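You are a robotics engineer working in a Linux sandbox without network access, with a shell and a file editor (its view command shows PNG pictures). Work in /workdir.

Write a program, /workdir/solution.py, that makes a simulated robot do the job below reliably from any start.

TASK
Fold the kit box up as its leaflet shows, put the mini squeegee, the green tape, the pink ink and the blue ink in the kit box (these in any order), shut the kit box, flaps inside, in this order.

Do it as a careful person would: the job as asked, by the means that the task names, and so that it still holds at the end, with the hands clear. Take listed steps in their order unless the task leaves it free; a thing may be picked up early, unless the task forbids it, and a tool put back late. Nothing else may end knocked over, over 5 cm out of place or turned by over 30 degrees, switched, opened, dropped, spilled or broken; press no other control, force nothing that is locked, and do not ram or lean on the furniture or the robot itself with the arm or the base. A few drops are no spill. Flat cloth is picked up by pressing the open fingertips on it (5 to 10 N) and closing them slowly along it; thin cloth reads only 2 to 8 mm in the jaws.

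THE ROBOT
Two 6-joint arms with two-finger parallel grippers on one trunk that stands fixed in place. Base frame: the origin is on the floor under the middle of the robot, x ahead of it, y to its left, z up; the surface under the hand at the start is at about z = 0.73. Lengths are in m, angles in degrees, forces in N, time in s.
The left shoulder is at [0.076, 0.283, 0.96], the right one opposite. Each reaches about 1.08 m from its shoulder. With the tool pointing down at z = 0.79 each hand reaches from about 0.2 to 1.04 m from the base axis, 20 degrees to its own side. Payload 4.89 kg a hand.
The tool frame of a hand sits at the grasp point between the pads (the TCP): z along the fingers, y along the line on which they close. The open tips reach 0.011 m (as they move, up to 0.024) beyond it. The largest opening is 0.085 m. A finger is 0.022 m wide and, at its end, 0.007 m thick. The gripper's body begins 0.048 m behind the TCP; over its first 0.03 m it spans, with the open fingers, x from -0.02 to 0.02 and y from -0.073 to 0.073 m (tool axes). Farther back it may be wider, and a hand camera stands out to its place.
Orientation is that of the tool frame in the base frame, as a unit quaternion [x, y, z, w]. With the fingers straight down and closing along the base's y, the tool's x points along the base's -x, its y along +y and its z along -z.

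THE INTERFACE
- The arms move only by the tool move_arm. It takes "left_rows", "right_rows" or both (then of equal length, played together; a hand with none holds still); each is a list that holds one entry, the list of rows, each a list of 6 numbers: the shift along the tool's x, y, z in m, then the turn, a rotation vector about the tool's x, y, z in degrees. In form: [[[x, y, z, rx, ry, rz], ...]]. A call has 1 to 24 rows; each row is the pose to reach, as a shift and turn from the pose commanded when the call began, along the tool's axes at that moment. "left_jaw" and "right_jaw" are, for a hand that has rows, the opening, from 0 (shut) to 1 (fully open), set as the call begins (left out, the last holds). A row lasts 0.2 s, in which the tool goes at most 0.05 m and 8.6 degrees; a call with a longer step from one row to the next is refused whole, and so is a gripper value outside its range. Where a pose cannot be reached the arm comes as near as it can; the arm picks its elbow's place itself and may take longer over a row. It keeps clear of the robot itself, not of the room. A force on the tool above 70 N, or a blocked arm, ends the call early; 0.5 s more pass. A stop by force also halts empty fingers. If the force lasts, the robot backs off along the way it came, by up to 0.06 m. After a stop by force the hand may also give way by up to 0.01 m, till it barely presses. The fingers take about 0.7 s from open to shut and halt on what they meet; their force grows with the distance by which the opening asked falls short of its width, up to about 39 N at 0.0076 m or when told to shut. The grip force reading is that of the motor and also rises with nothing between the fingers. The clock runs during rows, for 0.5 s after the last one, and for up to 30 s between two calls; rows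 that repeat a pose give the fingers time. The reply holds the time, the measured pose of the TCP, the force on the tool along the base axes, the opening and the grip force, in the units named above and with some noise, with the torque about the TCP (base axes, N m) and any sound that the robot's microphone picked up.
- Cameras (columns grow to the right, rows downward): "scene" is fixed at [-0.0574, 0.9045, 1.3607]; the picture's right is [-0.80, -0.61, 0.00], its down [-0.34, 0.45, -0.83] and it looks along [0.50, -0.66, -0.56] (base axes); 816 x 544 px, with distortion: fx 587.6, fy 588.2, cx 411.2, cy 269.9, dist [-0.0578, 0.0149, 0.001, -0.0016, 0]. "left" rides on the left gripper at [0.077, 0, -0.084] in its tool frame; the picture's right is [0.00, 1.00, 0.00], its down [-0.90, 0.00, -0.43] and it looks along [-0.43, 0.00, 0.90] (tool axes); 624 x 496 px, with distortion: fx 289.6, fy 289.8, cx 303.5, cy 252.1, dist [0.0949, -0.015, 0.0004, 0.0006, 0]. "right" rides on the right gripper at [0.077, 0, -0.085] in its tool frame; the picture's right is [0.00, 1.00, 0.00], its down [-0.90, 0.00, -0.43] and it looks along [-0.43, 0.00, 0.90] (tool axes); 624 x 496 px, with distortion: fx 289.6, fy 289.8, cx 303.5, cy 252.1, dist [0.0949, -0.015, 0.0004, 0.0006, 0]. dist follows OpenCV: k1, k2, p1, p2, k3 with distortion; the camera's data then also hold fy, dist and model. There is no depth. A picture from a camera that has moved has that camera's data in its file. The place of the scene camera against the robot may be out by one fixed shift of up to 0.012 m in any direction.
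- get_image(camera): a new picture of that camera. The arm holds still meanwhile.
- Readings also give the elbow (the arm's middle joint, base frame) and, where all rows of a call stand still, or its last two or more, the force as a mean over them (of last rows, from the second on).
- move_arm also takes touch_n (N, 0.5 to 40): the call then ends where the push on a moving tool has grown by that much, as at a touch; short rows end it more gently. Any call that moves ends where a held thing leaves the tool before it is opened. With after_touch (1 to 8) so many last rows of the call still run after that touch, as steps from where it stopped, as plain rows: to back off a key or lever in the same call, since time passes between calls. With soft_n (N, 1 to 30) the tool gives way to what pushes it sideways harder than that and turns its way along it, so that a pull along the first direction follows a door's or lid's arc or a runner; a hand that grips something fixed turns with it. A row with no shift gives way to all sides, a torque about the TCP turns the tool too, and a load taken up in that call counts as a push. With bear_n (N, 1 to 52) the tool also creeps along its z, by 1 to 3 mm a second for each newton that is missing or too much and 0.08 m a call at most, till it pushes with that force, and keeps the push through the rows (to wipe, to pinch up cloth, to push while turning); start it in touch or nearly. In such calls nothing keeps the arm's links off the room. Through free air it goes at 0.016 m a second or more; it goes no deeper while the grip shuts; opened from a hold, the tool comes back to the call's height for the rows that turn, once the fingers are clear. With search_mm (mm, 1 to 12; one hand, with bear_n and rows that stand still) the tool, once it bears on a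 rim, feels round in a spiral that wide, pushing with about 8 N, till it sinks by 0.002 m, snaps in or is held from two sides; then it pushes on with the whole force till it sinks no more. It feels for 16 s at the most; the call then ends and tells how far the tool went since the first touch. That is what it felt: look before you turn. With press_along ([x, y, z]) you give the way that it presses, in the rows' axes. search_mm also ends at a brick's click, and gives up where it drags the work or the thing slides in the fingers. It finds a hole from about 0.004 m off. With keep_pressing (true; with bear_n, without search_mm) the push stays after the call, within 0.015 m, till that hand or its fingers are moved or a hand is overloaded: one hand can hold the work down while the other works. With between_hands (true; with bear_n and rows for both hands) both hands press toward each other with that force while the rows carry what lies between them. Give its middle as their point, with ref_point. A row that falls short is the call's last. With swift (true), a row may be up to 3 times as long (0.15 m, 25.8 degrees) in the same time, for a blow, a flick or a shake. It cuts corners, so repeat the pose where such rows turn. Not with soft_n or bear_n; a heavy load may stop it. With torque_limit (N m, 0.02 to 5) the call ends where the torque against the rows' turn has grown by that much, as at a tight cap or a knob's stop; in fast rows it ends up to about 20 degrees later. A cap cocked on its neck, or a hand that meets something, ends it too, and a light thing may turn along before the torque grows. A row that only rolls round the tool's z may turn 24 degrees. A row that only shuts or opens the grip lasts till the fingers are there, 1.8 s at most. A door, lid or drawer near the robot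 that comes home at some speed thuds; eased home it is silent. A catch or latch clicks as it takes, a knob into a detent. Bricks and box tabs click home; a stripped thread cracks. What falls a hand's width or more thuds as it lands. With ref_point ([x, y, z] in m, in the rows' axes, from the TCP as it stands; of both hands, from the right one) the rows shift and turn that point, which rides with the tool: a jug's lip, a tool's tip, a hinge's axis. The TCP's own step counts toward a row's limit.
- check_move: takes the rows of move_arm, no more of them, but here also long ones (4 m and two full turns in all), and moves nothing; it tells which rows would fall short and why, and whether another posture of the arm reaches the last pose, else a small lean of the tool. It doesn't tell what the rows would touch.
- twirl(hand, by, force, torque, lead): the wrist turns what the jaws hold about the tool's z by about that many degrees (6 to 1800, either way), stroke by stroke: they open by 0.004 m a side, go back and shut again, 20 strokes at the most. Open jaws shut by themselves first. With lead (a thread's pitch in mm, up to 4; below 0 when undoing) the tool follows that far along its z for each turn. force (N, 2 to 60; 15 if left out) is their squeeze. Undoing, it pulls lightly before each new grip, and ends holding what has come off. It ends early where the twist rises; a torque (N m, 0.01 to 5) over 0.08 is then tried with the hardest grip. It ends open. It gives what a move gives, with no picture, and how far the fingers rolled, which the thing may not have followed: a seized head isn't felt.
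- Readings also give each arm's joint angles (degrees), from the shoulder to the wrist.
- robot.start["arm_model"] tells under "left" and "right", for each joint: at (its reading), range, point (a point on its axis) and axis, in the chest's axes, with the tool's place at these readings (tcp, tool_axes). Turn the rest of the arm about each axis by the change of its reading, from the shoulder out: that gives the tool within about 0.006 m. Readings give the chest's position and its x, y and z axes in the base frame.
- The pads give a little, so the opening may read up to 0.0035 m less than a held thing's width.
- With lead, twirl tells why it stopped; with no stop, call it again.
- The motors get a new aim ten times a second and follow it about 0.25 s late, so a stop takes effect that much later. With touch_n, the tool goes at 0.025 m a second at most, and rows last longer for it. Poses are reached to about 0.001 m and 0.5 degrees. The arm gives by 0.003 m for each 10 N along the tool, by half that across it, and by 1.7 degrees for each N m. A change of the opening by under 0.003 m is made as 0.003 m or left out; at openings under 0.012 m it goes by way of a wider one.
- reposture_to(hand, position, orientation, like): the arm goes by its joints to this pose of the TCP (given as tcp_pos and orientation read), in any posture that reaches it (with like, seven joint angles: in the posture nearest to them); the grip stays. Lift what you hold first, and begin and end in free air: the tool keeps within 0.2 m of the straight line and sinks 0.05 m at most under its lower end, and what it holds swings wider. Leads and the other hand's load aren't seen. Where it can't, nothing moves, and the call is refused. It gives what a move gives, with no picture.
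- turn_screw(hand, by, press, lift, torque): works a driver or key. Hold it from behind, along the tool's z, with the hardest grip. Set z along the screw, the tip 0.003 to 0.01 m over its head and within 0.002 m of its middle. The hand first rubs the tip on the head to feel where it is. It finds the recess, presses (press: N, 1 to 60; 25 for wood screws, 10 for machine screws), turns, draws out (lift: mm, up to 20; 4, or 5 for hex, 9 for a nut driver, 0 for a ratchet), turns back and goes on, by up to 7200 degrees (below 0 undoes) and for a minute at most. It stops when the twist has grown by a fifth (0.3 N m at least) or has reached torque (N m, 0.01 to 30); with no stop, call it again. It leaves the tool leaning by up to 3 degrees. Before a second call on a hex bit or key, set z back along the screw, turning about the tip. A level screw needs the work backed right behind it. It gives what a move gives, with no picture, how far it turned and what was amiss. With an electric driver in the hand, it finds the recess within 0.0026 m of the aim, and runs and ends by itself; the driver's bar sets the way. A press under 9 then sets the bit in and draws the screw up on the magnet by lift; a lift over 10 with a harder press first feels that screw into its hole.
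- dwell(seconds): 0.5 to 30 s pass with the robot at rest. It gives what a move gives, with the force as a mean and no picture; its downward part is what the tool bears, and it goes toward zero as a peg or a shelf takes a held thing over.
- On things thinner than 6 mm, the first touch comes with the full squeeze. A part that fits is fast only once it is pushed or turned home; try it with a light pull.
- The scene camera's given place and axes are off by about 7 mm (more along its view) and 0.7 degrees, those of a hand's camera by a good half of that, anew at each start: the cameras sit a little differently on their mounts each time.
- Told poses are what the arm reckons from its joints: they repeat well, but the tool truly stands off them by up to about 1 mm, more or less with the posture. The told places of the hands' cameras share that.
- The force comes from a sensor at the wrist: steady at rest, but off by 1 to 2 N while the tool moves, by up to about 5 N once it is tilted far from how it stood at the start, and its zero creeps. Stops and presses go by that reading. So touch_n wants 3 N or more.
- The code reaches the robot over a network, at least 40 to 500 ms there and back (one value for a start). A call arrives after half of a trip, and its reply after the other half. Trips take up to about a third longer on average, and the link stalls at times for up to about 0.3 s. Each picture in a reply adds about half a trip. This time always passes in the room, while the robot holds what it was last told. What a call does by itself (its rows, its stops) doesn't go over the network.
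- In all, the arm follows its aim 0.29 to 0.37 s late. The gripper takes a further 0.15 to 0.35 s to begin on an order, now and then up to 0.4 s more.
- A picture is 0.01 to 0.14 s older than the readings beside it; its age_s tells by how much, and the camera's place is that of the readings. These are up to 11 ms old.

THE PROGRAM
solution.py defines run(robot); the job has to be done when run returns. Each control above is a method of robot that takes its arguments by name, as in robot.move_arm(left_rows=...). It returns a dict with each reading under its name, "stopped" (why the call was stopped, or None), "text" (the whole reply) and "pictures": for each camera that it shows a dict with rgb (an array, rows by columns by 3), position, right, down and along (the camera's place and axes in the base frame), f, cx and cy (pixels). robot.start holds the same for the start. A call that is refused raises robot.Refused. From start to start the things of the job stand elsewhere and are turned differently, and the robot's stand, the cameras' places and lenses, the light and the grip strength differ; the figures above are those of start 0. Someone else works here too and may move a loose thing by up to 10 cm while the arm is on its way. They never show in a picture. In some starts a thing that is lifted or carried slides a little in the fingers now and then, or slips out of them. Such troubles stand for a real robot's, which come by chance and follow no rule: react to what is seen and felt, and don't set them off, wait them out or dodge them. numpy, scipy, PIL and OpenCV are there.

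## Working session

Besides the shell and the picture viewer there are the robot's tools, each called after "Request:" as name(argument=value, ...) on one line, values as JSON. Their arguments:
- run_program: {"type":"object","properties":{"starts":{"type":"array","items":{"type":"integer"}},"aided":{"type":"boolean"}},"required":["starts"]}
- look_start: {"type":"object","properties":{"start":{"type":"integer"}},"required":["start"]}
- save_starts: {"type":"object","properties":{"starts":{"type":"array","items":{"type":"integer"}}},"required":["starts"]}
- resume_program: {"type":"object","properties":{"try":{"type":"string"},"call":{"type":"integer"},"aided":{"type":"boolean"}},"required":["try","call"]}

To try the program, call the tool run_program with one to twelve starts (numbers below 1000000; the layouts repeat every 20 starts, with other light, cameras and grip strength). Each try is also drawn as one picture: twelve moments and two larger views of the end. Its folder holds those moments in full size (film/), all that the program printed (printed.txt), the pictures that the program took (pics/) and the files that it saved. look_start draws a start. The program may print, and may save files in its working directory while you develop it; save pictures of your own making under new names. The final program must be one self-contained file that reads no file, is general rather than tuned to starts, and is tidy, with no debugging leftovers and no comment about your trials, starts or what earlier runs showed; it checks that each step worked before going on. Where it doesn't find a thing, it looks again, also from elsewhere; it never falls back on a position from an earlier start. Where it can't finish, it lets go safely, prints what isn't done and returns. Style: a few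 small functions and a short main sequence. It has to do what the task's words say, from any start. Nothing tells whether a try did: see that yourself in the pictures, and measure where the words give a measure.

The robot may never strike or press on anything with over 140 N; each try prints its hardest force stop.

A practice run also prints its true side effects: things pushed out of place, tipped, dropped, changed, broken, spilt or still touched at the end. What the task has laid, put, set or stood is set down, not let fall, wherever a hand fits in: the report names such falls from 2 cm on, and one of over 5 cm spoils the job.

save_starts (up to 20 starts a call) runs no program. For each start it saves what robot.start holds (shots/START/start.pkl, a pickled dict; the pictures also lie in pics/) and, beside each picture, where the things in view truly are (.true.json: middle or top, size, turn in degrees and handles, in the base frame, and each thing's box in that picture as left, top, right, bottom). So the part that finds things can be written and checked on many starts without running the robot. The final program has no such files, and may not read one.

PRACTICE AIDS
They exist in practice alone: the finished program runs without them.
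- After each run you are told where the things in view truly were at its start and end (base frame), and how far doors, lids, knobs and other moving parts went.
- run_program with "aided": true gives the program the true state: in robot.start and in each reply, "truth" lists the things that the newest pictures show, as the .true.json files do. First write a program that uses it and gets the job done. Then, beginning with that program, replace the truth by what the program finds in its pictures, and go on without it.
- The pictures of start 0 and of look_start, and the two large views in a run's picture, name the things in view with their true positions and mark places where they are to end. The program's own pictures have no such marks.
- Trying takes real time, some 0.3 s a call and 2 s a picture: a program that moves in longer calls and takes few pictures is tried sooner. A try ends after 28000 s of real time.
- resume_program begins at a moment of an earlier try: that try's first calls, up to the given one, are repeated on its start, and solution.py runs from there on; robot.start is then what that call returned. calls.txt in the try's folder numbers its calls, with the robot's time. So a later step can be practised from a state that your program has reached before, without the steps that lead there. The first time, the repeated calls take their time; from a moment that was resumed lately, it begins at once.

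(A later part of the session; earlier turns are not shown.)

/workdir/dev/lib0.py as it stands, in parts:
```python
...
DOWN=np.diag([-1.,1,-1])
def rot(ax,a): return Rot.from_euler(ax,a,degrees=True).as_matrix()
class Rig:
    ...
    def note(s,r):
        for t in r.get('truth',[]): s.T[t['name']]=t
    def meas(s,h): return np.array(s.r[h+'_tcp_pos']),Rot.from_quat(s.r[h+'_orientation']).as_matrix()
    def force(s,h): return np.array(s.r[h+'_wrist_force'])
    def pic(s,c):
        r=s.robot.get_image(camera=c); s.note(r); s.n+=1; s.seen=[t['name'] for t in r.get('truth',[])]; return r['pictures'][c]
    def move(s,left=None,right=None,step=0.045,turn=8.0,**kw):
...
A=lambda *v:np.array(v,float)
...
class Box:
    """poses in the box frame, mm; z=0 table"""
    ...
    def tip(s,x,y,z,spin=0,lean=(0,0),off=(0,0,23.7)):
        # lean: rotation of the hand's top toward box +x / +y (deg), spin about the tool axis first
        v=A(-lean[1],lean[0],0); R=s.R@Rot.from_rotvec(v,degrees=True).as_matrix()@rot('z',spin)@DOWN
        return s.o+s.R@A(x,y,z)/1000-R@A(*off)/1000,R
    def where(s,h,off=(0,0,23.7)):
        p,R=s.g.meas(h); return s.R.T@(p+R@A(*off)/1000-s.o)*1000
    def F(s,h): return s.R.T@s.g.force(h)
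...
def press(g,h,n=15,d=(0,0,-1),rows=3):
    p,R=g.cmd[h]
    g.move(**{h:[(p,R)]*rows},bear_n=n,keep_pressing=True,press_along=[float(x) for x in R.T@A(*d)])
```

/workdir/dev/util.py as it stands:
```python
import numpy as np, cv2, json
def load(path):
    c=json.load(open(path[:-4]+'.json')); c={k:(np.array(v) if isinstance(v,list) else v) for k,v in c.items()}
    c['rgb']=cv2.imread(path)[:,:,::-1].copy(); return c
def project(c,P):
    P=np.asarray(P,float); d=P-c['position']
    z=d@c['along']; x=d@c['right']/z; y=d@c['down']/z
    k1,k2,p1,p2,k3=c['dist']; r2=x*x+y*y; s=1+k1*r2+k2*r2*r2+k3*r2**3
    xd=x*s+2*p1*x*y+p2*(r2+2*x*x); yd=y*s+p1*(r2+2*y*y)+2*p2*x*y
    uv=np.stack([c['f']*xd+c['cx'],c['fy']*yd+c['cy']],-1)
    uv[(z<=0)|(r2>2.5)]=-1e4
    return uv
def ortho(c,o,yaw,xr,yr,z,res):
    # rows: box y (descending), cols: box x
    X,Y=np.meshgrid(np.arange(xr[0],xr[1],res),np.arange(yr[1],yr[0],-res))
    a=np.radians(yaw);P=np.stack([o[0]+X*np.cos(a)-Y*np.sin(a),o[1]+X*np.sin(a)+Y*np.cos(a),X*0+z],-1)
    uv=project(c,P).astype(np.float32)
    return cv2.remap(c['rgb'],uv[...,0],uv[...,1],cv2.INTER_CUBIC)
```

```bash
cd /workdir; cat dev/lib0.py - > solution.py <<'EOF'
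def run(robot):
    g=Rig(robot)
    def probe(tag,x,y,R,off):
        off=A(*off)/1000
        P=lambda z:(A(x,y,0.73+z)-R@off,R)
        g.move(right=[P(0.05),P(0.006),P(0.006)])
        g.move(right=[P(-0.008)],step=0.001,touch_n=3)
        p,Rm=g.meas('right'); print(tag,round(((p+Rm@off)[2]-0.73)*1000,2),g.force('right'),end='; ')
        c=g.cmd['right']; g.move(right=[(c[0]-A(0,0,0.002),c[1])]*3,step=0.001)
        p,Rm=g.meas('right'); print(round(((p+Rm@off)[2]-0.73)*1000,2),g.force('right'))
        g.move(right=[P(0.05)])
    g.move(left=[(A(0.4,0.5,1.1),DOWN)],right=[(A(0.5,0.0,0.9),DOWN)],right_jaw=0)
    for a in (0,15,30,45): probe(f'outer{a}',0.52,0.05,rot('x',a)@DOWN,(0,-7,23.7))
    for a in (15,30,45): probe(f'side{a}',0.52,0.05,rot('y',-a)@DOWN,(11,0,23.7))
    g.move(right=[(A(0.3,-0.05,0.9),rot('z',90)@DOWN)],right_jaw=1)
    for a in (0,10,20,30): probe(f'inner{a}',0.285,-0.05,rot('y',-a)@rot('z',90)@DOWN,(0,-42.6,11))
    g.pic('scene')
EOF
python3 - <<'EOF'
import sys; sys.path.insert(0,'/workdir/dev')
from util import *
c=load('/workdir/shots/0/pics/000_scene.png')
print([ (x,project(c,[x,0.3,0.73]).round()) for x in (0.2,0.25,0.3)])
EOF
```

```text
[(0.2, array([518., 378.])), (0.25, array([489., 364.])), (0.3, array([462., 351.]))]
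```

Request:
run_program(starts=[0])

```text
start 0: the program ran to its end; ended at 82 s after 47 calls; force stops 0; side effects: none; picture: runs/010_start0/film.png
truly, at the start (base frame, m): kit box middle [0.509, 0.303, 0.731], turned 7.0 degrees; mini squeegee middle [0.4, 0.052, 0.739], turned 3.0 degrees; kit box inside top [0.509, 0.305, 0.733], turned 7.0 degrees; green tape middle [0.333, -0.276, 0.739], turned -151.0 degrees; pink ink middle [0.477, -0.145, 0.744], turned 95.0 degrees; blue ink middle [0.64, -0.037, 0.744], turned 37.0 degrees; kit box back wall middle [0.495, 0.418, 0.731], turned to -0.0 degrees (shut 90.0, open 0.0); kit box left side middle [0.4, 0.289, 0.731], turned to 0.0 degrees (shut 90.0, open 0.0); kit box right side middle [0.619, 0.317, 0.731], turned to 0.0 degrees (shut 90.0, open 0.0); kit box left back ear middle [0.385, 0.403, 0.731], turned to 0.0 degrees (shut 90.0, open 0.0); kit box right back ear middle [0.604, 0.431, 0.731], turned to 0.0 degrees (shut 90.0, open 0.0); letter i block middle [0.555, -0.3, 0.742], turned -110.0 degrees; kit box front wall middle [0.524, 0.188, 0.731], turned to -0.0 degrees (shut 90.0, open 0.0); kit box wall top middle [0.528, 0.161, 0.731], turned to -0.0 degrees (shut 90.0, open 0.0); kit box left front ear middle [0.415, 0.172, 0.731], turned to -0.0 degrees (shut 90.0, open 0.0); kit box right front ear middle [0.634, 0.2, 0.731], turned to -0.0 degrees (shut 90.0, open 0.0)
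truly, at the end (base frame, m): kit box middle [0.509, 0.303, 0.731], turned 7.0 degrees; mini squeegee middle [0.4, 0.052, 0.739], turned 3.0 degrees; kit box inside top [0.509, 0.305, 0.733], turned 7.0 degrees; pink ink middle [0.477, -0.145, 0.744], turned 95.0 degrees; blue ink middle [0.64, -0.037, 0.744], turned 37.0 degrees; kit box left front ear middle [0.415, 0.172, 0.731], turned to -0.0 degrees (shut 90.0, open 0.0); letter p block middle [0.445, -0.305, 0.742], turned -78.0 degrees; kit box inner wall middle [0.531, 0.134, 0.731], turned to 0.0 degrees (shut 90.0, open 0.0); kit box left lid wing middle [0.38, 0.518, 0.731], turned to 0.0 degrees (shut 90.0, open 0.0); kit box lid middle [0.481, 0.527, 0.731], turned to 0.0 degrees (shut 90.0, open 0.0); kit box wall top middle [0.528, 0.161, 0.731], turned to -0.0 degrees (shut 90.0, open 0.0); kit box left back ear middle [0.385, 0.403, 0.731], turned to 0.0 degrees (shut 90.0, open 0.0); kit box back wall middle [0.495, 0.418, 0.731], turned to -0.0 degrees (shut 90.0, open 0.0); kit box front wall middle [0.524, 0.188, 0.731], turned to -0.0 degrees (shut 90.0, open 0.0); kit box left side middle [0.4, 0.289, 0.731], turned to 0.0 degrees (shut 90.0, open 0.0); kit box lid flap middle [0.467, 0.632, 0.731], turned to 0.0 degrees (shut 90.0, open 0.0)
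truly, parts that move: kit box back wall turns from 90 (shut) to 0 (open) degrees: -0 at the start, -0 to -0 on the way, -0 at the end; kit box left side turns from 90 (shut) to 0 (open) degrees: 0 at the start, 0 to 0 on the way, 0 at the end; kit box right side turns from 90 (shut) to 0 (open) degrees: 0 at the start, 0 to 0 on the way, 0 at the end; kit box left back ear turns from 90 (shut) to 0 (open) degrees: 0 at the start, 0 to 0 on the way, 0 at the end; kit box right back ear turns from 90 (shut) to 0 (open) degrees: 0 at the start, 0 to 0 on the way, 0 at the end; kit box front wall turns from 90 (shut) to 0 (open) degrees: -0 at the start, -0 to -0 on the way, -0 at the end; kit box wall top turns from 90 (shut) to 0 (open) degrees: -0 at the start, -0 to -0 on the way, -0 at the end; kit box left front ear turns from 90 (shut) to 0 (open) degrees: -0 at the start, -0 to -0 on the way, -0 at the end
outer0 0.11 [-0.2 -0.3  0.8]; 0.11 [-0.9 -1.1  4.8]
outer15 -0.8 [-0.2 -0.4  0.5]; -0.8 [-1.1 -0.9  4.5]
outer30 -1.42 [-0.1  0.3  0.2]; -1.41 [-1.2  0.2  4.7]
outer45 -1.75 [-0.6  0.2 -0.7]; -1.8 [-1.7  0.2  4.4]
side15 0.07 [0.9 0.1 0.1]; 0.07 [ 0.1 -0.2  4.9]
side30 0.06 [0.4 1.  0.3]; 0.07 [0.1 0.  4.3]
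side45 0.09 [ 0.5  1.3 -0.2]; 0.01 [0.4 0.6 4. ]
inner0 -0.36 [-0.5  0.4  1.8]; -0.52 [-0.1 -0.3  5.1]
   ! 35 ["right hand out of reach, approached as far as the arm can: row 3 (row 3: the arm would meet the robot's body; short by 0.037 m and 0.0 degrees)"]
   ! 36 ["right hand out of reach, approached as far as the arm can: row 4 (row 4: the arm would meet the robot's body; short by 0.004 m and 0.0 degrees)"]
inner10 43.02 [0.4 0.  0.3]; 43.02 [0.5 0.3 0.4]
   ! 39 ["right hand out of reach, approached as far as the arm can: row 3 (row 3: the arm would meet the robot's body; short by 0.008 m and 0.0 degrees)"]
   ! 40 ["right hand out of reach, approached as far as the arm can: row 5 (row 5: the arm would meet the robot's body; short by 0.004 m and 0.0 degrees)"]
inner20 66.31 [0.3 0.5 0.6]; 66.31 [0.7 0.5 0.2]
   ! 43 ["right hand out of reach, approached as far as the arm can: row 3 (row 3: the arm would meet the robot's body; short by 0.005 m and 0.0 degrees)"]
   ! 44 ["right hand out of reach, approached as far as the arm can: row 4 (row 4: the arm would meet the robot's body; short by 0.003 m and 0.0 degrees)"]
inner30 87.21 [ 0.4  1.6 -0.5]; 87.21 [ 0.3  1.5 -0.8]
```

```bash
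cd /workdir; cat dev/lib0.py - > solution.py <<'EOF'
def run(robot):
    g=Rig(robot); b=Box(g)
    hold=dict(spin=90,lean=(0,35),off=(0,0,18))
    g.move(left=[b.tip(-10,50,150,**hold)],right=[b.tip(100,-200,200)],left_jaw=0.75,right_jaw=0)
    g.pic('scene')
    g.move(left=[b.tip(-10,50,12,**hold)])
    press(g,'left',30); b.show('press','left')
    off=(11,0,23.7)
    sp=dict(spin=0,lean=(0,0),off=off)
    def show(t):
        print(t,b.where('right',off),b.F('right'),g.T['kit box right side']['now'],g.T['kit box']['yaw'],g.T['kit box']['tilt'])
    Y=-30
    g.move(right=[b.tip(141,Y,100,**sp),b.tip(141,Y,6,**sp)])
    g.move(right=[b.tip(141,Y,-5,**sp)],touch_n=3,step=0.002); show('table')
    z0=b.where('right',off)[2]; L=48.5
    c=lambda a:np.cos(np.radians(a)); s=lambda a:np.sin(np.radians(a))
    g.move(right=[b.tip(131,Y,z0,**sp)]*3,step=0.003); show('edge')
    g.move(right=[b.tip(86.5+44.5*c(a),Y,z0+45*s(a),**sp) for a in range(4,33,4)]); show('lift1')
    g.move(right=[b.tip(140,Y,20,**sp),b.tip(140,Y,2,**sp)]); show('rest')
    g.move(right=[b.tip(86.5+45*c(a),Y,max(2,46*s(a)-8),**sp) for a in range(10,61,5)]); show('lift2')
    if g.T['kit box right side']['now']<30: return
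    g.k=0
    for x in (105,95,88,88,88,80,70,62,55):
        z=min(32,np.sqrt(41**2-(x-86.5)**2))
        g.move(right=[b.tip(x,Y,z,**sp)]*4); show(f'x{x}')
        if x==88:
            g.k+=1
            if g.k==3: g.r=robot.dwell(seconds=20); g.note(g.r); show('dwell')
        g.move(right=[b.tip(x+30,Y,z,**sp)]*3); show(f'   back')
    g.r=robot.dwell(seconds=30); g.note(g.r); show('dwell')
    g.pic('scene')
EOF
```

```text
(no output)
```

Request:
run_program(starts=[16], aided=true)

```text
start 16: the program ran to its end; ended at 21 s after 10 calls; force stops 0; side effects: kit is still touched; picture: runs/011_start16/film.png
truly, at the start (base frame, m): kit box middle [0.456, 0.087, 0.731], turned -9.0 degrees; mini squeegee middle [0.379, -0.143, 0.739], turned -94.0 degrees; kit box inside top [0.456, 0.089, 0.733], turned -9.0 degrees; green tape middle [0.354, -0.265, 0.739], turned 9.0 degrees; pink ink middle [0.556, -0.155, 0.744], turned -63.0 degrees; blue ink middle [0.307, -0.163, 0.744], turned -99.0 degrees; box leaflet middle [0.789, 0.174, 0.863], turned -80.0 degrees; kit box right back ear middle [0.584, 0.183, 0.731], turned to 0.0 degrees (shut 90.0, open 0.0); letter i block middle [0.555, -0.35, 0.742], turned -110.0 degrees; kit box right lid wing middle [0.593, 0.297, 0.731], turned to 0.0 degrees (shut 90.0, open 0.0); kit box right side middle [0.565, 0.069, 0.731], turned to 0.0 degrees (shut 90.0, open 0.0); letter p block middle [0.445, -0.355, 0.742], turned -78.0 degrees; kit box back wall middle [0.475, 0.202, 0.731], turned to -0.0 degrees (shut 90.0, open 0.0); kit box lid middle [0.493, 0.311, 0.731], turned to 0.0 degrees (shut 90.0, open 0.0); kit box right front ear middle [0.546, -0.046, 0.731], turned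 to -0.0 degrees (shut 90.0, open 0.0); type leaflet middle [0.764, -0.61, 0.863], turned -90.0 degrees
truly, at the end (base frame, m): kit box middle [0.455, 0.088, 0.731], turned -10.0 degrees; mini squeegee middle [0.379, -0.143, 0.739], turned -94.0 degrees; pink ink middle [0.556, -0.155, 0.744], turned -63.0 degrees; kit box back wall middle [0.475, 0.202, 0.731], turned to 0.1 degrees (shut 90.0, open 0.0); kit box right side middle [0.565, 0.069, 0.732], turned to 0.1 degrees (shut 90.0, open 0.0); kit box right front ear middle [0.545, -0.047, 0.732], turned to -0.0 degrees (shut 90.0, open 0.0); kit box left back ear middle [0.366, 0.22, 0.732], turned to 0.1 degrees (shut 90.0, open 0.0); kit box left side middle [0.346, 0.106, 0.732], turned to 0.1 degrees (shut 90.0, open 0.0); kit box right back ear middle [0.583, 0.183, 0.732], turned to 0.1 degrees (shut 90.0, open 0.0); kit box front wall middle [0.436, -0.027, 0.732], turned to -0.0 degrees (shut 90.0, open 0.0); kit box lid middle [0.493, 0.311, 0.732], turned to -0.1 degrees (shut 90.0, open 0.0); kit box wall top middle [0.432, -0.054, 0.732], turned to -0.0 degrees (shut 90.0, open 0.0); kit box inner wall middle [0.427, -0.08, 0.732], turned to -0.0 degrees (shut 90.0, open 0.0); kit box left lid wing middle [0.394, 0.331, 0.732], turned to 0.0 degrees (shut 90.0, open 0.0); kit box right lid wing middle [0.593, 0.297, 0.732], turned to -0.0 degrees (shut 90.0, open 0.0); kit box left front ear middle [0.327, -0.01, 0.732], turned to -0.0 degrees (shut 90.0, open 0.0)
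truly, parts that move: kit box right back ear turns from 90 (shut) to 0 (open) degrees: 0 at the start, 0 to 0.1 on the way, 0.1 at the end; kit box right lid wing turns from 90 (shut) to 0 (open) degrees: 0 at the start, 0 to 0 on the way, -0 at the end; kit box right side turns from 90 (shut) to 0 (open) degrees: 0 at the start, 0 to 0.7 on the way, 0.1 at the end; kit box back wall turns from 90 (shut) to 0 (open) degrees: -0 at the start, -0 to 0.1 on the way, 0.1 at the end; kit box lid turns from 90 (shut) to 0 (open) degrees: 0 at the start, -0.1 to 0 on the way, -0.1 at the end; kit box right front ear turns from 90 (shut) to 0 (open) degrees: -0 at the start, -0 to -0 on the way, -0 at the end; kit box left back ear turns from 90 (shut) to 0 (open) degrees: 0 at the start, 0 to 0.1 on the way, 0.1 at the end; kit box left side turns from 90 (shut) to 0 (open) degrees: 0 at the start, 0 to 0.1 on the way, 0.1 at the end
#4 press [-9.1 45.9  3.5] F [-3.  -5.2 30.4] box 0,0,1 y0 t0| 
table [140.1 -29.9   0.1] [ 0.3 -0.4  0.2] 0.1 -9.0 0
edge [133.8 -30.7   0.5] [8.4 0.1 0.3] 0.7 -9.0 0
lift1 [124.5 -30.3  24. ] [ 0.  -0.1 -0.6] 0.1 -9.0 0
rest [139.4 -30.1   1.9] [ 0.5 -0.7  0.6] 0.1 -9.0 0
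lift2 [109.2 -30.1  31.8] [0.1 0.  0.3] 0.1 -10.0 0
```

```bash
cd /workdir; cat dev/lib0.py - > solution.py <<'EOF'
def run(robot):
    g=Rig(robot); b=Box(g)
    hold=dict(spin=90,lean=(0,35),off=(0,0,18))
    g.move(left=[b.tip(-10,50,150,**hold)],right=[b.tip(100,-200,200)],left_jaw=0.75,right_jaw=0)
    g.pic('scene')
    g.move(left=[b.tip(-10,50,12,**hold)])
    press(g,'left',30); b.show('press','left')
    off=(11,0,23.7)
    sp=dict(spin=0,lean=(0,0),off=off)
    def show(t):
        print(t,b.where('right',off),b.F('right'),g.T['kit box right side']['now'],g.T['kit box']['yaw'],g.r['time_s'])
    Y=-30; z0=0.1
    g.move(right=[b.tip(141,Y,100,**sp),b.tip(141,Y,6,**sp)])
    for name,zs in (('fast2',[3,6]),('fast4',[3,6,9,12]),('one',[2.4,2.4]),('slow',[.5,1,1.5,2,2.5,3,3.5,4]),('med',[1,2,3,4,5,6,7,8,9,10,11,12])):
        g.move(right=[b.tip(141,Y,10,**sp),b.tip(141,Y,z0,**sp),b.tip(141,Y,z0,**sp)])
        g.move(right=[b.tip(130,Y,z0,**sp)]*3,step=0.003); show('edge')
        g.move(right=[b.tip(130-z*z/97,Y,z0+z,**sp) for z in zs]); show('  '+name)
        g.move(right=[g.cmd['right']]*3); show('  still')
EOF
```

```text
(no output)
```

Request:
run_program(starts=[16], aided=true)

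```text
start 16: the program ran to its end; ended at 45 s after 25 calls; force stops 0; side effects: kit is still touched; picture: runs/012_start16/film.png
truly, at the start (base frame, m): kit box middle [0.456, 0.087, 0.731], turned -9.0 degrees; mini squeegee middle [0.379, -0.143, 0.739], turned -94.0 degrees; kit box inside top [0.456, 0.089, 0.733], turned -9.0 degrees; green tape middle [0.354, -0.265, 0.739], turned 9.0 degrees; pink ink middle [0.556, -0.155, 0.744], turned -63.0 degrees; blue ink middle [0.307, -0.163, 0.744], turned -99.0 degrees; box leaflet middle [0.789, 0.174, 0.863], turned -80.0 degrees; kit box right back ear middle [0.584, 0.183, 0.731], turned to 0.0 degrees (shut 90.0, open 0.0); letter i block middle [0.555, -0.35, 0.742], turned -110.0 degrees; kit box right lid wing middle [0.593, 0.297, 0.731], turned to 0.0 degrees (shut 90.0, open 0.0); kit box right side middle [0.565, 0.069, 0.731], turned to 0.0 degrees (shut 90.0, open 0.0); letter p block middle [0.445, -0.355, 0.742], turned -78.0 degrees; kit box back wall middle [0.475, 0.202, 0.731], turned to -0.0 degrees (shut 90.0, open 0.0); kit box lid middle [0.493, 0.311, 0.731], turned to 0.0 degrees (shut 90.0, open 0.0); kit box right front ear middle [0.546, -0.046, 0.731], turned to -0.0 degrees (shut 90.0, open 0.0); type leaflet middle [0.764, -0.61, 0.863], turned -90.0 degrees
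truly, at the end (base frame, m): kit box middle [0.455, 0.088, 0.731], turned -10.0 degrees; mini squeegee middle [0.379, -0.143, 0.739], turned -94.0 degrees; pink ink middle [0.556, -0.155, 0.744], turned -63.0 degrees; kit box right side middle [0.564, 0.069, 0.732], turned to 0.2 degrees (shut 90.0, open 0.0); kit box back wall middle [0.475, 0.202, 0.731], turned to 0.1 degrees (shut 90.0, open 0.0); kit box right front ear middle [0.544, -0.047, 0.732], turned to -0.0 degrees (shut 90.0, open 0.0); kit box left back ear middle [0.366, 0.22, 0.732], turned to 0.1 degrees (shut 90.0, open 0.0); kit box left side middle [0.346, 0.107, 0.732], turned to 0.1 degrees (shut 90.0, open 0.0); kit box right back ear middle [0.583, 0.183, 0.732], turned to 0.1 degrees (shut 90.0, open 0.0); kit box lid middle [0.493, 0.311, 0.732], turned to -0.1 degrees (shut 90.0, open 0.0); kit box front wall middle [0.435, -0.026, 0.732], turned to -0.0 degrees (shut 90.0, open 0.0); kit box wall top middle [0.431, -0.053, 0.732], turned to -0.0 degrees (shut 90.0, open 0.0); kit box left lid wing middle [0.395, 0.331, 0.732], turned to 0.0 degrees (shut 90.0, open 0.0); kit box inner wall middle [0.426, -0.08, 0.732], turned to -0.0 degrees (shut 90.0, open 0.0); kit box right lid wing middle [0.593, 0.297, 0.732], turned to -0.0 degrees (shut 90.0, open 0.0); kit box left front ear middle [0.326, -0.009, 0.732], turned to -0.0 degrees (shut 90.0, open 0.0)
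truly, parts that move: kit box right back ear turns from 90 (shut) to 0 (open) degrees: 0 at the start, 0 to 0.1 on the way, 0.1 at the end; kit box right lid wing turns from 90 (shut) to 0 (open) degrees: 0 at the start, 0 to 0 on the way, -0 at the end; kit box right side turns from 90 (shut) to 0 (open) degrees: 0 at the start, 0 to 7.9 on the way, 0.2 at the end; kit box back wall turns from 90 (shut) to 0 (open) degrees: -0 at the start, -0 to 0.1 on the way, 0.1 at the end; kit box lid turns from 90 (shut) to 0 (open) degrees: 0 at the start, -0.1 to 0 on the way, -0.1 at the end; kit box right front ear turns from 90 (shut) to 0 (open) degrees: -0 at the start, -0 to -0 on the way, -0 at the end; kit box left back ear turns from 90 (shut) to 0 (open) degrees: 0 at the start, 0 to 0.1 on the way, 0.1 at the end; kit box left side turns from 90 (shut) to 0 (open) degrees: 0 at the start, 0 to 0.1 on the way, 0.1 at the end
#4 press [-8.9 46.1  3.5] F [-2.  -4.8 29.4] box 0,0,1 y0 t0| 
edge [133.7 -30.3   1.4] [ 8.6  0.2 -0.5] 1.3 -9.0 13.5
  fast2 [132.6 -30.7   6.6] [ 9.8 -0.9 -2.9] 7.9 -10.0 14.8
  still [132.5 -30.7   6.6] [ 9.3 -1.2 -2.6] 7.9 -10.0 16.3
edge [133.1 -30.4   1.1] [ 8.4 -0.3  0.4] 0.9 -10.0 19.8
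  fast4 [127.6 -30.   12.7] [ 0.2 -0.1  0.2] 0.1 -10.0 21.5
  still [127.8 -30.   12.6] [ 0.3 -0.1  0.2] 0.1 -10.0 23.0
edge [132.9 -30.3   1.3] [ 8.5 -0.5 -0.2] 1.0 -10.0 26.6
  one [132.8 -30.4   3. ] [ 8.3 -0.4 -0.5] 3.1 -10.0 27.8
  still [132.8 -30.4   3. ] [ 7.8 -0.4 -0.6] 3.1 -10.0 29.3
edge [132.9 -30.8   0.7] [6.8 0.1 0.4] 1.6 -10.0 32.8
  slow [132.5 -30.5   4.3] [ 7.9  0.5 -1.7] 6.0 -10.0 35.3
  still [132.5 -30.5   4.3] [ 7.8  0.4 -1.5] 6.0 -10.0 36.8
edge [132.6 -30.2   1.1] [ 7.3 -1.1  1. ] 1.0 -10.0 40.5
  med [128.2 -30.3  12.7] [ 0.4 -0.  -0.6] 0.2 -10.0 43.7
  still [128.3 -30.2  12.7] [ 0.3 -0.1 -0.5] 0.2 -10.0 45.2
```

```bash
cd /workdir; cat dev/lib0.py - > solution.py <<'EOF'
def run(robot):
    g=Rig(robot); b=Box(g)
    hold=dict(spin=90,lean=(0,35),off=(0,0,18))
    g.move(left=[b.tip(-20,30,150,**hold)],right=[b.tip(100,-200,200)],left_jaw=0.75,right_jaw=0)
    g.pic('scene')
    g.move(left=[b.tip(-20,30,12,**hold)])
    press(g,'left',45); b.show('press','left')
    off=(11,0,23.7)
    sp=dict(spin=0,lean=(0,0),off=off)
    def show(t):
        print(t,b.where('right',off),b.F('right'),g.T['kit box right side']['now'],g.T['kit box']['yaw'],g.T['kit box']['tilt'])
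    Y=-15; z0=-0.3
    g.move(right=[b.tip(141,Y,100,**sp),b.tip(141,Y,6,**sp),b.tip(141,Y,z0,**sp)])
    c=lambda a:np.cos(np.radians(a)); s=lambda a:np.sin(np.radians(a))
    g.move(right=[b.tip(126,Y,z0,**sp)]*3,step=0.003); show('edge')
    g.move(right=[b.tip(77.5+48.5*c(a),Y,z0+45*s(a),**sp) for a in range(4,33,4)]); show('lift1')
    g.move(right=[b.tip(140,Y,20,**sp),b.tip(140,Y,2,**sp)]); show('rest')
    g.move(right=[b.tip(86.5+43*c(a)-2,Y,max(2,46*s(a)-8),**sp) for a in range(10,61,5)]); show('lift2')
    if g.T['kit box right side']['now']<30: return
    g.k=0
    for x in (105,95,88,88,88,80,70,62,55):
        z=min(32,np.sqrt(41**2-(x-86.5)**2))
        g.move(right=[b.tip(x,Y,z,**sp)]*4); show(f'x{x}')
        if x==88:
            g.k+=1
            if g.k==3: g.r=robot.dwell(seconds=20); g.note(g.r); show('dwell')
        g.move(right=[b.tip(x+30,Y,z,**sp)]*3); show(f'   back')
    g.r=robot.dwell(seconds=30); g.note(g.r); show('dwell')
    g.pic('scene')
EOF
```

```text
(no output)
```

Request:
run_program(starts=[16], aided=true)

```text
start 16: the program ran to its end; ended at 103 s after 30 calls; force stops 0; side effects: kit is still touched; picture: runs/013_start16/film.png
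truly, at the start (base frame, m): kit box middle [0.456, 0.087, 0.731], turned -9.0 degrees; mini squeegee middle [0.379, -0.143, 0.739], turned -94.0 degrees; kit box inside top [0.456, 0.089, 0.733], turned -9.0 degrees; green tape middle [0.354, -0.265, 0.739], turned 9.0 degrees; pink ink middle [0.556, -0.155, 0.744], turned -63.0 degrees; blue ink middle [0.307, -0.163, 0.744], turned -99.0 degrees; box leaflet middle [0.789, 0.174, 0.863], turned -80.0 degrees; kit box right back ear middle [0.584, 0.183, 0.731], turned to 0.0 degrees (shut 90.0, open 0.0); letter i block middle [0.555, -0.35, 0.742], turned -110.0 degrees; kit box right lid wing middle [0.593, 0.297, 0.731], turned to 0.0 degrees (shut 90.0, open 0.0); kit box right side middle [0.565, 0.069, 0.731], turned to 0.0 degrees (shut 90.0, open 0.0); letter p block middle [0.445, -0.355, 0.742], turned -78.0 degrees; kit box back wall middle [0.475, 0.202, 0.731], turned to -0.0 degrees (shut 90.0, open 0.0); kit box lid middle [0.493, 0.311, 0.731], turned to 0.0 degrees (shut 90.0, open 0.0); kit box right front ear middle [0.546, -0.046, 0.731], turned to -0.0 degrees (shut 90.0, open 0.0); type leaflet middle [0.764, -0.61, 0.863], turned -90.0 degrees
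truly, at the end (base frame, m): kit box middle [0.456, 0.088, 0.731], turned -10.0 degrees; mini squeegee middle [0.379, -0.143, 0.739], turned -94.0 degrees; kit box inside top [0.456, 0.09, 0.733], turned -10.0 degrees; pink ink middle [0.556, -0.155, 0.744], turned -63.0 degrees; kit box right side middle [0.561, 0.07, 0.744], turned to 32.0 degrees (shut 90.0, open 0.0); kit box back wall middle [0.475, 0.202, 0.731], turned to 0.3 degrees (shut 90.0, open 0.0); kit box left side middle [0.346, 0.107, 0.732], turned to 0.2 degrees (shut 90.0, open 0.0); kit box right front ear middle [0.541, -0.045, 0.744], turned to -0.0 degrees (shut 90.0, open 0.0); kit box left back ear middle [0.366, 0.22, 0.732], turned to 0.2 degrees (shut 90.0, open 0.0); kit box right back ear middle [0.58, 0.184, 0.744], turned to 0.1 degrees (shut 90.0, open 0.0); kit box front wall middle [0.436, -0.026, 0.732], turned to -0.0 degrees (shut 90.0, open 0.0); kit box wall top middle [0.432, -0.053, 0.732], turned to -0.0 degrees (shut 90.0, open 0.0); kit box left front ear middle [0.327, -0.009, 0.732], turned to -0.0 degrees (shut 90.0, open 0.0); kit box inner wall middle [0.427, -0.08, 0.732], turned to -0.0 degrees (shut 90.0, open 0.0); kit box lid middle [0.493, 0.311, 0.732], turned to -0.2 degrees (shut 90.0, open 0.0); kit box left lid wing middle [0.394, 0.331, 0.732], turned to -0.0 degrees (shut 90.0, open 0.0)
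truly, parts that move: kit box right back ear turns from 90 (shut) to 0 (open) degrees: 0 at the start, 0 to 0.1 on the way, 0.1 at the end; kit box right lid wing turns from 90 (shut) to 0 (open) degrees: 0 at the start, 0 to 0 on the way, 0 at the end; kit box right side turns from 90 (shut) to 0 (open) degrees: 0 at the start, 0 to 64.3 on the way, 32 at the end; kit box back wall turns from 90 (shut) to 0 (open) degrees: -0 at the start, -0 to 0.3 on the way, 0.3 at the end; kit box lid turns from 90 (shut) to 0 (open) degrees: 0 at the start, -0.2 to 0 on the way, -0.2 at the end; kit box right front ear turns from 90 (shut) to 0 (open) degrees: -0 at the start, -0 to -0 on the way, -0 at the end; kit box left side turns from 90 (shut) to 0 (open) degrees: 0 at the start, 0 to 0.2 on the way, 0.2 at the end; kit box left back ear turns from 90 (shut) to 0 (open) degrees: 0 at the start, 0 to 0.2 on the way, 0.2 at the end
#4 press [-19.   26.    3.3] F [-1.4 -3.5 37.8] box 0,0,1 y0 t0| 
edge [133.3 -16.1   2.2] [19.7 -1.2  0.7] 2.2 -10.0 0
lift1 [124.9 -16.1  27.3] [16.2 -3.   4.4] 34.0 -10.0 0
rest [139.5 -14.6   2.4] [-0.4 -1.2  0.1] 12.7 -10.0 0
lift2 [107.9 -15.2  34.1] [7.  0.2 2.5] 63.0 -10.0 0
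x105 [106.7 -15.2  34.6] [ 6.2 -0.6  2.4] 64.3 -10.0 0
   back [134.8 -15.4  32.5] [ 0.4 -0.  -0.2] 32.1 -10.0 0
x95 [ 94.8 -14.8  32.4] [ 0.4 -0.3 -0.1] 32.1 -10.0 0
   back [124.5 -15.3  32.5] [0.6 0.3 0.1] 32.1 -10.0 0
x88 [ 87.4 -15.1  32.6] [ 0.2 -0.5  0.5] 32.0 -10.0 0
   back [117.3 -15.3  32.7] [-0.1 -0.6  0.2] 32.0 -10.0 0
x88 [ 87.3 -15.1  32.6] [ 0.  -0.7  0.1] 32.0 -10.0 0
   back [117.8 -15.5  33. ] [-0.4  0.3 -0.1] 32.0 -10.0 0
x88 [ 87.4 -15.5  32.6] [-0.2 -0.2 -0.1] 32.0 -10.0 0
dwell [ 87.4 -15.5  32.6] [-0.4 -0.2  0.2] 32.0 -10.0 0
   back [117.8 -15.6  32.5] [-0.4 -0.9 -0.5] 32.0 -10.0 0
x80 [ 80.3 -15.4  32.7] [ 1.1 -0.5 -0.3] 32.0 -10.0 0
   back [109.7 -15.4  32.5] [-0.  -0.5  0.1] 32.0 -10.0 0
x70 [ 69.9 -14.9  32.5] [ 0.3 -0.8 -0.4] 32.0 -10.0 0
   back [ 99.4 -15.7  32.5] [-0.3 -0.  -0.2] 32.0 -10.0 0
x62 [ 61.3 -15.   32.2] [ 0.3 -0.1  0.4] 32.0 -10.0 0
   back [ 91.6 -15.   32.4] [-0.5 -1.1  0.5] 32.0 -10.0 0
x55 [ 54.7 -15.3  27.1] [ 0.3 -0.5  0.4] 32.0 -10.0 0
   back [ 84.4 -15.6  26.8] [ 0.3 -0.2  0.1] 32.0 -10.0 0
dwell [ 84.3 -15.5  26.8] [ 0.1 -0.3  0.1] 32.0 -10.0 0
```

```bash
cd /workdir; sed -n 1,12p runs/013_start16/calls.txt; cat dev/lib0.py - > solution.py <<'EOF'
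def run(robot):
    g=Rig(robot); g.pic('scene'); b=Box(g)
    b.o=A(0.456,0.0875,0.73); b.R=rot('z',-9.5)
    off=(11,0,23.7)
    sp=dict(spin=0,lean=(0,0),off=off)
    def show(t):
        print(t,b.where('right',off),b.F('right'),g.T['kit box right side']['now'],g.T['kit box']['yaw'],g.T['kit box']['tilt'])
    Y=-15
    c=lambda a:np.cos(np.radians(a)); s=lambda a:np.sin(np.radians(a))
    P=lambda a,r=36:b.tip(86.5+r*c(a)+1.5*s(a),Y,1.5+r*s(a)-1.5*c(a),**sp)
    def back(a): g.move(right=[P(k) for k in range(a,a-51,-10)]+[b.tip(130,Y,18,**sp)]*2); show('   back')
    cur=65
    for a,t in ((90,0),(90,0),(90,20),(120,0),(120,0),(120,5),(140,0),(160,0),(160,5)):
        g.move(right=[P(k) for k in range(cur,a,10)]+[P(a)]*3); show(f'a{a}')
        if t: g.r=robot.dwell(seconds=t); g.note(g.r); show('dwell')
        back(a); cur=int(g.T['kit box right side']['now'])-10
    g.r=robot.dwell(seconds=30); g.note(g.r); show('dwell')
    g.pic('scene')
EOF
```

```text
1 3.0 s move_arm
2 3.3 s get_image
3 5.1 s move_arm
4 7.3 s move_arm
5 10.0 s move_arm
6 12.4 s move_arm
7 15.5 s move_arm
8 16.8 s move_arm
9 19.8 s move_arm
10 21.5 s move_arm
11 23.0 s move_arm
12 24.7 s move_arm
```

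Request:
resume_program(try="013_start16", call=9, aided=true)

```text
start 16: the program ran to its end; ended at 135 s after 24 calls; force stops 0; side effects: kit is still touched; picture: runs/014_start16/film.png
truly, at the start (base frame, m): kit box middle [0.456, 0.087, 0.731], turned -9.0 degrees; mini squeegee middle [0.379, -0.143, 0.739], turned -94.0 degrees; kit box inside top [0.456, 0.089, 0.733], turned -9.0 degrees; green tape middle [0.354, -0.265, 0.739], turned 9.0 degrees; pink ink middle [0.556, -0.155, 0.744], turned -63.0 degrees; blue ink middle [0.307, -0.163, 0.744], turned -99.0 degrees; box leaflet middle [0.789, 0.174, 0.863], turned -80.0 degrees; kit box right back ear middle [0.584, 0.183, 0.731], turned to 0.0 degrees (shut 90.0, open 0.0); letter i block middle [0.555, -0.35, 0.742], turned -110.0 degrees; kit box right lid wing middle [0.593, 0.297, 0.731], turned to 0.0 degrees (shut 90.0, open 0.0); kit box right side middle [0.565, 0.069, 0.731], turned to 0.0 degrees (shut 90.0, open 0.0); letter p block middle [0.445, -0.355, 0.742], turned -78.0 degrees; kit box back wall middle [0.475, 0.202, 0.731], turned to -0.0 degrees (shut 90.0, open 0.0); kit box lid middle [0.493, 0.311, 0.731], turned to 0.0 degrees (shut 90.0, open 0.0); kit box right front ear middle [0.546, -0.046, 0.731], turned to -0.0 degrees (shut 90.0, open 0.0); type leaflet middle [0.764, -0.61, 0.863], turned -90.0 degrees
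truly, at the end (base frame, m): kit box middle [0.455, 0.088, 0.731], turned -10.0 degrees; mini squeegee middle [0.379, -0.143, 0.739], turned -94.0 degrees; pink ink middle [0.556, -0.155, 0.744], turned -63.0 degrees; kit box right side middle [0.54, 0.074, 0.756], turned to 92.0 degrees (shut 90.0, open 0.0); kit box back wall middle [0.475, 0.203, 0.731], turned to 0.3 degrees (shut 90.0, open 0.0); kit box left side middle [0.346, 0.107, 0.732], turned to 0.2 degrees (shut 90.0, open 0.0); kit box right front ear middle [0.536, -0.04, 0.756], turned to -32.2 degrees (shut 90.0, open 0.0); kit box left back ear middle [0.366, 0.22, 0.732], turned to 0.3 degrees (shut 90.0, open 0.0); kit box right back ear middle [0.572, 0.181, 0.756], turned to -32.2 degrees (shut 90.0, open 0.0); kit box front wall middle [0.436, -0.026, 0.732], turned to -0.0 degrees (shut 90.0, open 0.0); kit box left front ear middle [0.327, -0.009, 0.732], turned to -0.0 degrees (shut 90.0, open 0.0); kit box wall top middle [0.432, -0.053, 0.732], turned to -0.0 degrees (shut 90.0, open 0.0); kit box lid middle [0.493, 0.312, 0.732], turned to -0.3 degrees (shut 90.0, open 0.0); kit box left lid wing middle [0.394, 0.331, 0.732], turned to -0.0 degrees (shut 90.0, open 0.0); kit box inner wall middle [0.427, -0.079, 0.732], turned to -0.0 degrees (shut 90.0, open 0.0); kit box right lid wing middle [0.593, 0.298, 0.732], turned to -0.0 degrees (shut 90.0, open 0.0)
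truly, parts that move: kit box right back ear turns from 90 (shut) to 0 (open) degrees: 0 at the start, -61.4 to 0.1 on the way, -32.2 at the end; kit box right lid wing turns from 90 (shut) to 0 (open) degrees: 0 at the start, 0 to 0 on the way, -0 at the end; kit box right side turns from 90 (shut) to 0 (open) degrees: 0 at the start, 0 to 155.5 on the way, 92 at the end; kit box back wall turns from 90 (shut) to 0 (open) degrees: -0 at the start, -0 to 0.3 on the way, 0.3 at the end; kit box lid turns from 90 (shut) to 0 (open) degrees: 0 at the start, -0.3 to 0 on the way, -0.3 at the end; kit box right front ear turns from 90 (shut) to 0 (open) degrees: -0 at the start, -61.4 to -0 on the way, -32.2 at the end; kit box left side turns from 90 (shut) to 0 (open) degrees: 0 at the start, 0 to 0.2 on the way, 0.2 at the end; kit box left back ear turns from 90 (shut) to 0 (open) degrees: 0 at the start, 0 to 0.3 on the way, 0.3 at the end
a90 [ 87.3 -15.5  36.8] [ 4.3 -1.3  1.1] 89.4 -10.0 0
   back [127.9 -15.5  16.2] [ 0.3 -0.9  0.3] 45.4 -10.0 0
a90 [ 87.1 -15.3  35.6] [ 3.8 -0.5 -1.2] 89.6 -10.0 0
   back [127.2 -15.1  15.9] [ 0.2 -0.1  0. ] 48.5 -10.0 0
a90 [ 87.1 -15.1  36.1] [ 3.4 -0.4 -0.9] 89.9 -10.0 0
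dwell [ 87.  -14.8  36.1] [ 3.3  0.5 -1.2] 90.0 -10.0 0
   back [128.1 -15.3  16.3] [ 0.5 -0.3 -0.3] 52.2 -10.0 0
a120 [ 69.6 -15.1  32.5] [ 5.  -0.3 -0.2] 119.1 -10.0 0
   back [128.  -15.1  16.1] [-0.3 -0.6 -0.2] 61.9 -10.0 0
a120 [ 68.8 -15.2  32.4] [ 5.  -0.1  0.2] 120.4 -10.0 0
   back [127.6 -15.5  16. ] [0.3 0.2 0.1] 65.8 -10.0 0
a120 [ 68.9 -15.3  32.3] [5.3 0.1 0. ] 120.1 -10.0 0
dwell [ 68.8 -15.4  32.3] [ 4.8 -0.   0.1] 120.3 -10.0 0
   back [127.6 -14.9  16.4] [ 0.2  0.3 -0.2] 70.5 -10.0 0
a140 [ 60.3 -15.4  26.4] [ 6.8 -2.   3.2] 136.8 -10.0 0
   back [127.7 -15.2  16.1] [-0.3  0.1  0. ] 76.0 -10.0 0
a160 [ 56.  -15.3  21.3] [10.9 -3.3 16. ] 147.7 -10.0 0
   back [127.4 -15.2  16.7] [ 0.1 -0.1  0. ] 82.6 -10.0 0
a160 [ 54.4 -15.2  19.2] [ 8.4 -1.8 10.3] 152.0 -10.0 0
dwell [ 53.3 -15.1  17.3] [ 6.9 -1.3  6.7] 155.5 -10.0 0
   back [127.6 -15.7  16. ] [ 0.5 -0.5  0.1] 92.0 -10.0 0
dwell [127.7 -15.6  15.9] [ 0.5 -0.3  0. ] 92.0 -10.0 0
```

```bash
cd /workdir; cat dev/lib0.py - > solution.py <<'EOF'
def run(robot):
    g=Rig(robot); g.pic('scene'); b=Box(g)
    b.o=A(0.456,0.0875,0.73); b.R=rot('z',-9.5)
    off=(11,0,23.7)
    sp=dict(spin=0,lean=(0,0),off=off)
    now=lambda:g.T['kit box right side']['now']
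    Y=-15
    c=lambda a:np.cos(np.radians(a)); s=lambda a:np.sin(np.radians(a))
    P=lambda a,r=36:b.tip(86.5+r*c(a)+1.5*s(a),Y,1.5+r*s(a)-1.5*c(a),**sp)
    def fold(a,t):
        g.move(right=[P(a-30),P(a-15),P(a),P(a)]); m=now(); f=b.F('right')[0]
        if t: g.r=robot.dwell(seconds=t); g.note(g.r)
        f2=b.F('right')[0]
        g.move(right=[P(a-20),P(a-40),b.tip(128,Y,18,**sp),b.tip(128,Y,18,**sp)]); print(f'a{a} t{t}: {m} F{f:.1f}>{f2:.1f} rest {now()} {now()/m:.3f} ear',g.T['kit box right front ear']['now'])
    for a,t in [(90,30),(90,30),(90,0),(90,0)]+[(110,0)]*8+[(110,30),(110,30)]+[(126,3)]*4+[(126,15)]*2: fold(a,t)
    g.r=robot.dwell(seconds=30); g.note(g.r); print(now())
EOF
```

```text
(no output)
```

Request:
resume_program(try="013_start16", call=9, aided=true)

```text
start 16: the program ran to its end; ended at 297 s after 52 calls; force stops 0; side effects: kit is still touched; picture: runs/015_start16/film.png
truly, at the start (base frame, m): kit box middle [0.456, 0.087, 0.731], turned -9.0 degrees; mini squeegee middle [0.379, -0.143, 0.739], turned -94.0 degrees; kit box inside top [0.456, 0.089, 0.733], turned -9.0 degrees; green tape middle [0.354, -0.265, 0.739], turned 9.0 degrees; pink ink middle [0.556, -0.155, 0.744], turned -63.0 degrees; blue ink middle [0.307, -0.163, 0.744], turned -99.0 degrees; box leaflet middle [0.789, 0.174, 0.863], turned -80.0 degrees; kit box right back ear middle [0.584, 0.183, 0.731], turned to 0.0 degrees (shut 90.0, open 0.0); letter i block middle [0.555, -0.35, 0.742], turned -110.0 degrees; kit box right lid wing middle [0.593, 0.297, 0.731], turned to 0.0 degrees (shut 90.0, open 0.0); kit box right side middle [0.565, 0.069, 0.731], turned to 0.0 degrees (shut 90.0, open 0.0); letter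 p block middle [0.445, -0.355, 0.742], turned -78.0 degrees; kit box back wall middle [0.475, 0.202, 0.731], turned to -0.0 degrees (shut 90.0, open 0.0); kit box lid middle [0.493, 0.311, 0.731], turned to 0.0 degrees (shut 90.0, open 0.0); kit box right front ear middle [0.546, -0.046, 0.731], turned to -0.0 degrees (shut 90.0, open 0.0); type leaflet middle [0.764, -0.61, 0.863], turned -90.0 degrees
truly, at the end (base frame, m): kit box middle [0.456, 0.089, 0.731], turned -10.0 degrees; mini squeegee middle [0.379, -0.143, 0.739], turned -94.0 degrees; kit box inside top [0.456, 0.09, 0.733], turned -10.0 degrees; pink ink middle [0.556, -0.155, 0.744], turned -63.0 degrees; kit box right side middle [0.547, 0.073, 0.755], turned to 75.6 degrees (shut 90.0, open 0.0); kit box back wall middle [0.475, 0.203, 0.732], turned to 0.3 degrees (shut 90.0, open 0.0); kit box left side middle [0.347, 0.108, 0.732], turned to 0.3 degrees (shut 90.0, open 0.0); kit box right front ear middle [0.527, -0.043, 0.755], turned to 0.0 degrees (shut 90.0, open 0.0); kit box left back ear middle [0.366, 0.221, 0.732], turned to 0.4 degrees (shut 90.0, open 0.0); kit box right back ear middle [0.566, 0.187, 0.755], turned to 0.1 degrees (shut 90.0, open 0.0); kit box front wall middle [0.436, -0.025, 0.732], turned to -0.0 degrees (shut 90.0, open 0.0); kit box left front ear middle [0.327, -0.008, 0.732], turned to -0.0 degrees (shut 90.0, open 0.0); kit box wall top middle [0.432, -0.052, 0.732], turned to -0.0 degrees (shut 90.0, open 0.0); kit box lid middle [0.494, 0.312, 0.732], turned to -0.3 degrees (shut 90.0, open 0.0); kit box left lid wing middle [0.395, 0.332, 0.732], turned to -0.0 degrees (shut 90.0, open 0.0); kit box inner wall middle [0.427, -0.079, 0.732], turned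 to -0.0 degrees (shut 90.0, open 0.0)
truly, parts that move: kit box right back ear turns from 90 (shut) to 0 (open) degrees: 0 at the start, 0 to 0.1 on the way, 0.1 at the end; kit box right lid wing turns from 90 (shut) to 0 (open) degrees: 0 at the start, 0 to 0 on the way, 0 at the end; kit box right side turns from 90 (shut) to 0 (open) degrees: 0 at the start, 0 to 127.7 on the way, 75.6 at the end; kit box back wall turns from 90 (shut) to 0 (open) degrees: -0 at the start, -0 to 0.3 on the way, 0.3 at the end; kit box lid turns from 90 (shut) to 0 (open) degrees: 0 at the start, -0.3 to 0 on the way, -0.3 at the end; kit box right front ear turns from 90 (shut) to 0 (open) degrees: -0 at the start, -0 to -0 on the way, 0 at the end; kit box left side turns from 90 (shut) to 0 (open) degrees: 0.2 at the start, 0.2 to 0.3 on the way, 0.3 at the end; kit box left back ear turns from 90 (shut) to 0 (open) degrees: 0.2 at the start, 0.2 to 0.4 on the way, 0.4 at the end
a90 t30: 89.3 F4.0>3.6 rest 52.0 0.582 ear -0.0
a90 t30: 90.5 F4.2>4.0 rest 52.5 0.580 ear -0.0
a90 t0: 90.1 F3.4>3.4 rest 52.5 0.583 ear -0.0
a90 t0: 90.2 F4.1>4.1 rest 52.5 0.582 ear -0.0
a110 t0: 109.4 F4.8>4.8 rest 58.4 0.534 ear -0.0
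a110 t0: 110.1 F4.3>4.3 rest 60.3 0.548 ear -0.0
a110 t0: 110.0 F4.6>4.6 rest 62.2 0.565 ear -0.0
a110 t0: 110.0 F4.5>4.5 rest 63.2 0.575 ear -0.0
a110 t0: 109.5 F4.2>4.2 rest 63.6 0.581 ear -0.0
a110 t0: 109.9 F3.8>3.8 rest 63.9 0.581 ear -0.0
a110 t0: 110.3 F4.3>4.3 rest 64.2 0.582 ear -0.0
a110 t0: 110.1 F4.0>4.0 rest 64.4 0.585 ear -0.0
a110 t30: 110.0 F4.5>4.4 rest 64.5 0.586 ear -0.0
a110 t30: 110.1 F4.2>4.3 rest 64.6 0.587 ear -0.0
a126 t3: 126.4 F4.0>4.0 rest 73.1 0.578 ear -0.0
a126 t3: 126.8 F3.7>3.7 rest 74.8 0.590 ear -0.0
a126 t3: 127.1 F3.9>3.8 rest 75.3 0.592 ear -0.0
a126 t3: 127.7 F3.8>3.6 rest 75.6 0.592 ear -0.0
a126 t15: 127.5 F3.9>4.0 rest 75.6 0.593 ear 0.0
a126 t15: 127.0 F3.8>3.8 rest 75.6 0.595 ear 0.0
75.6
```

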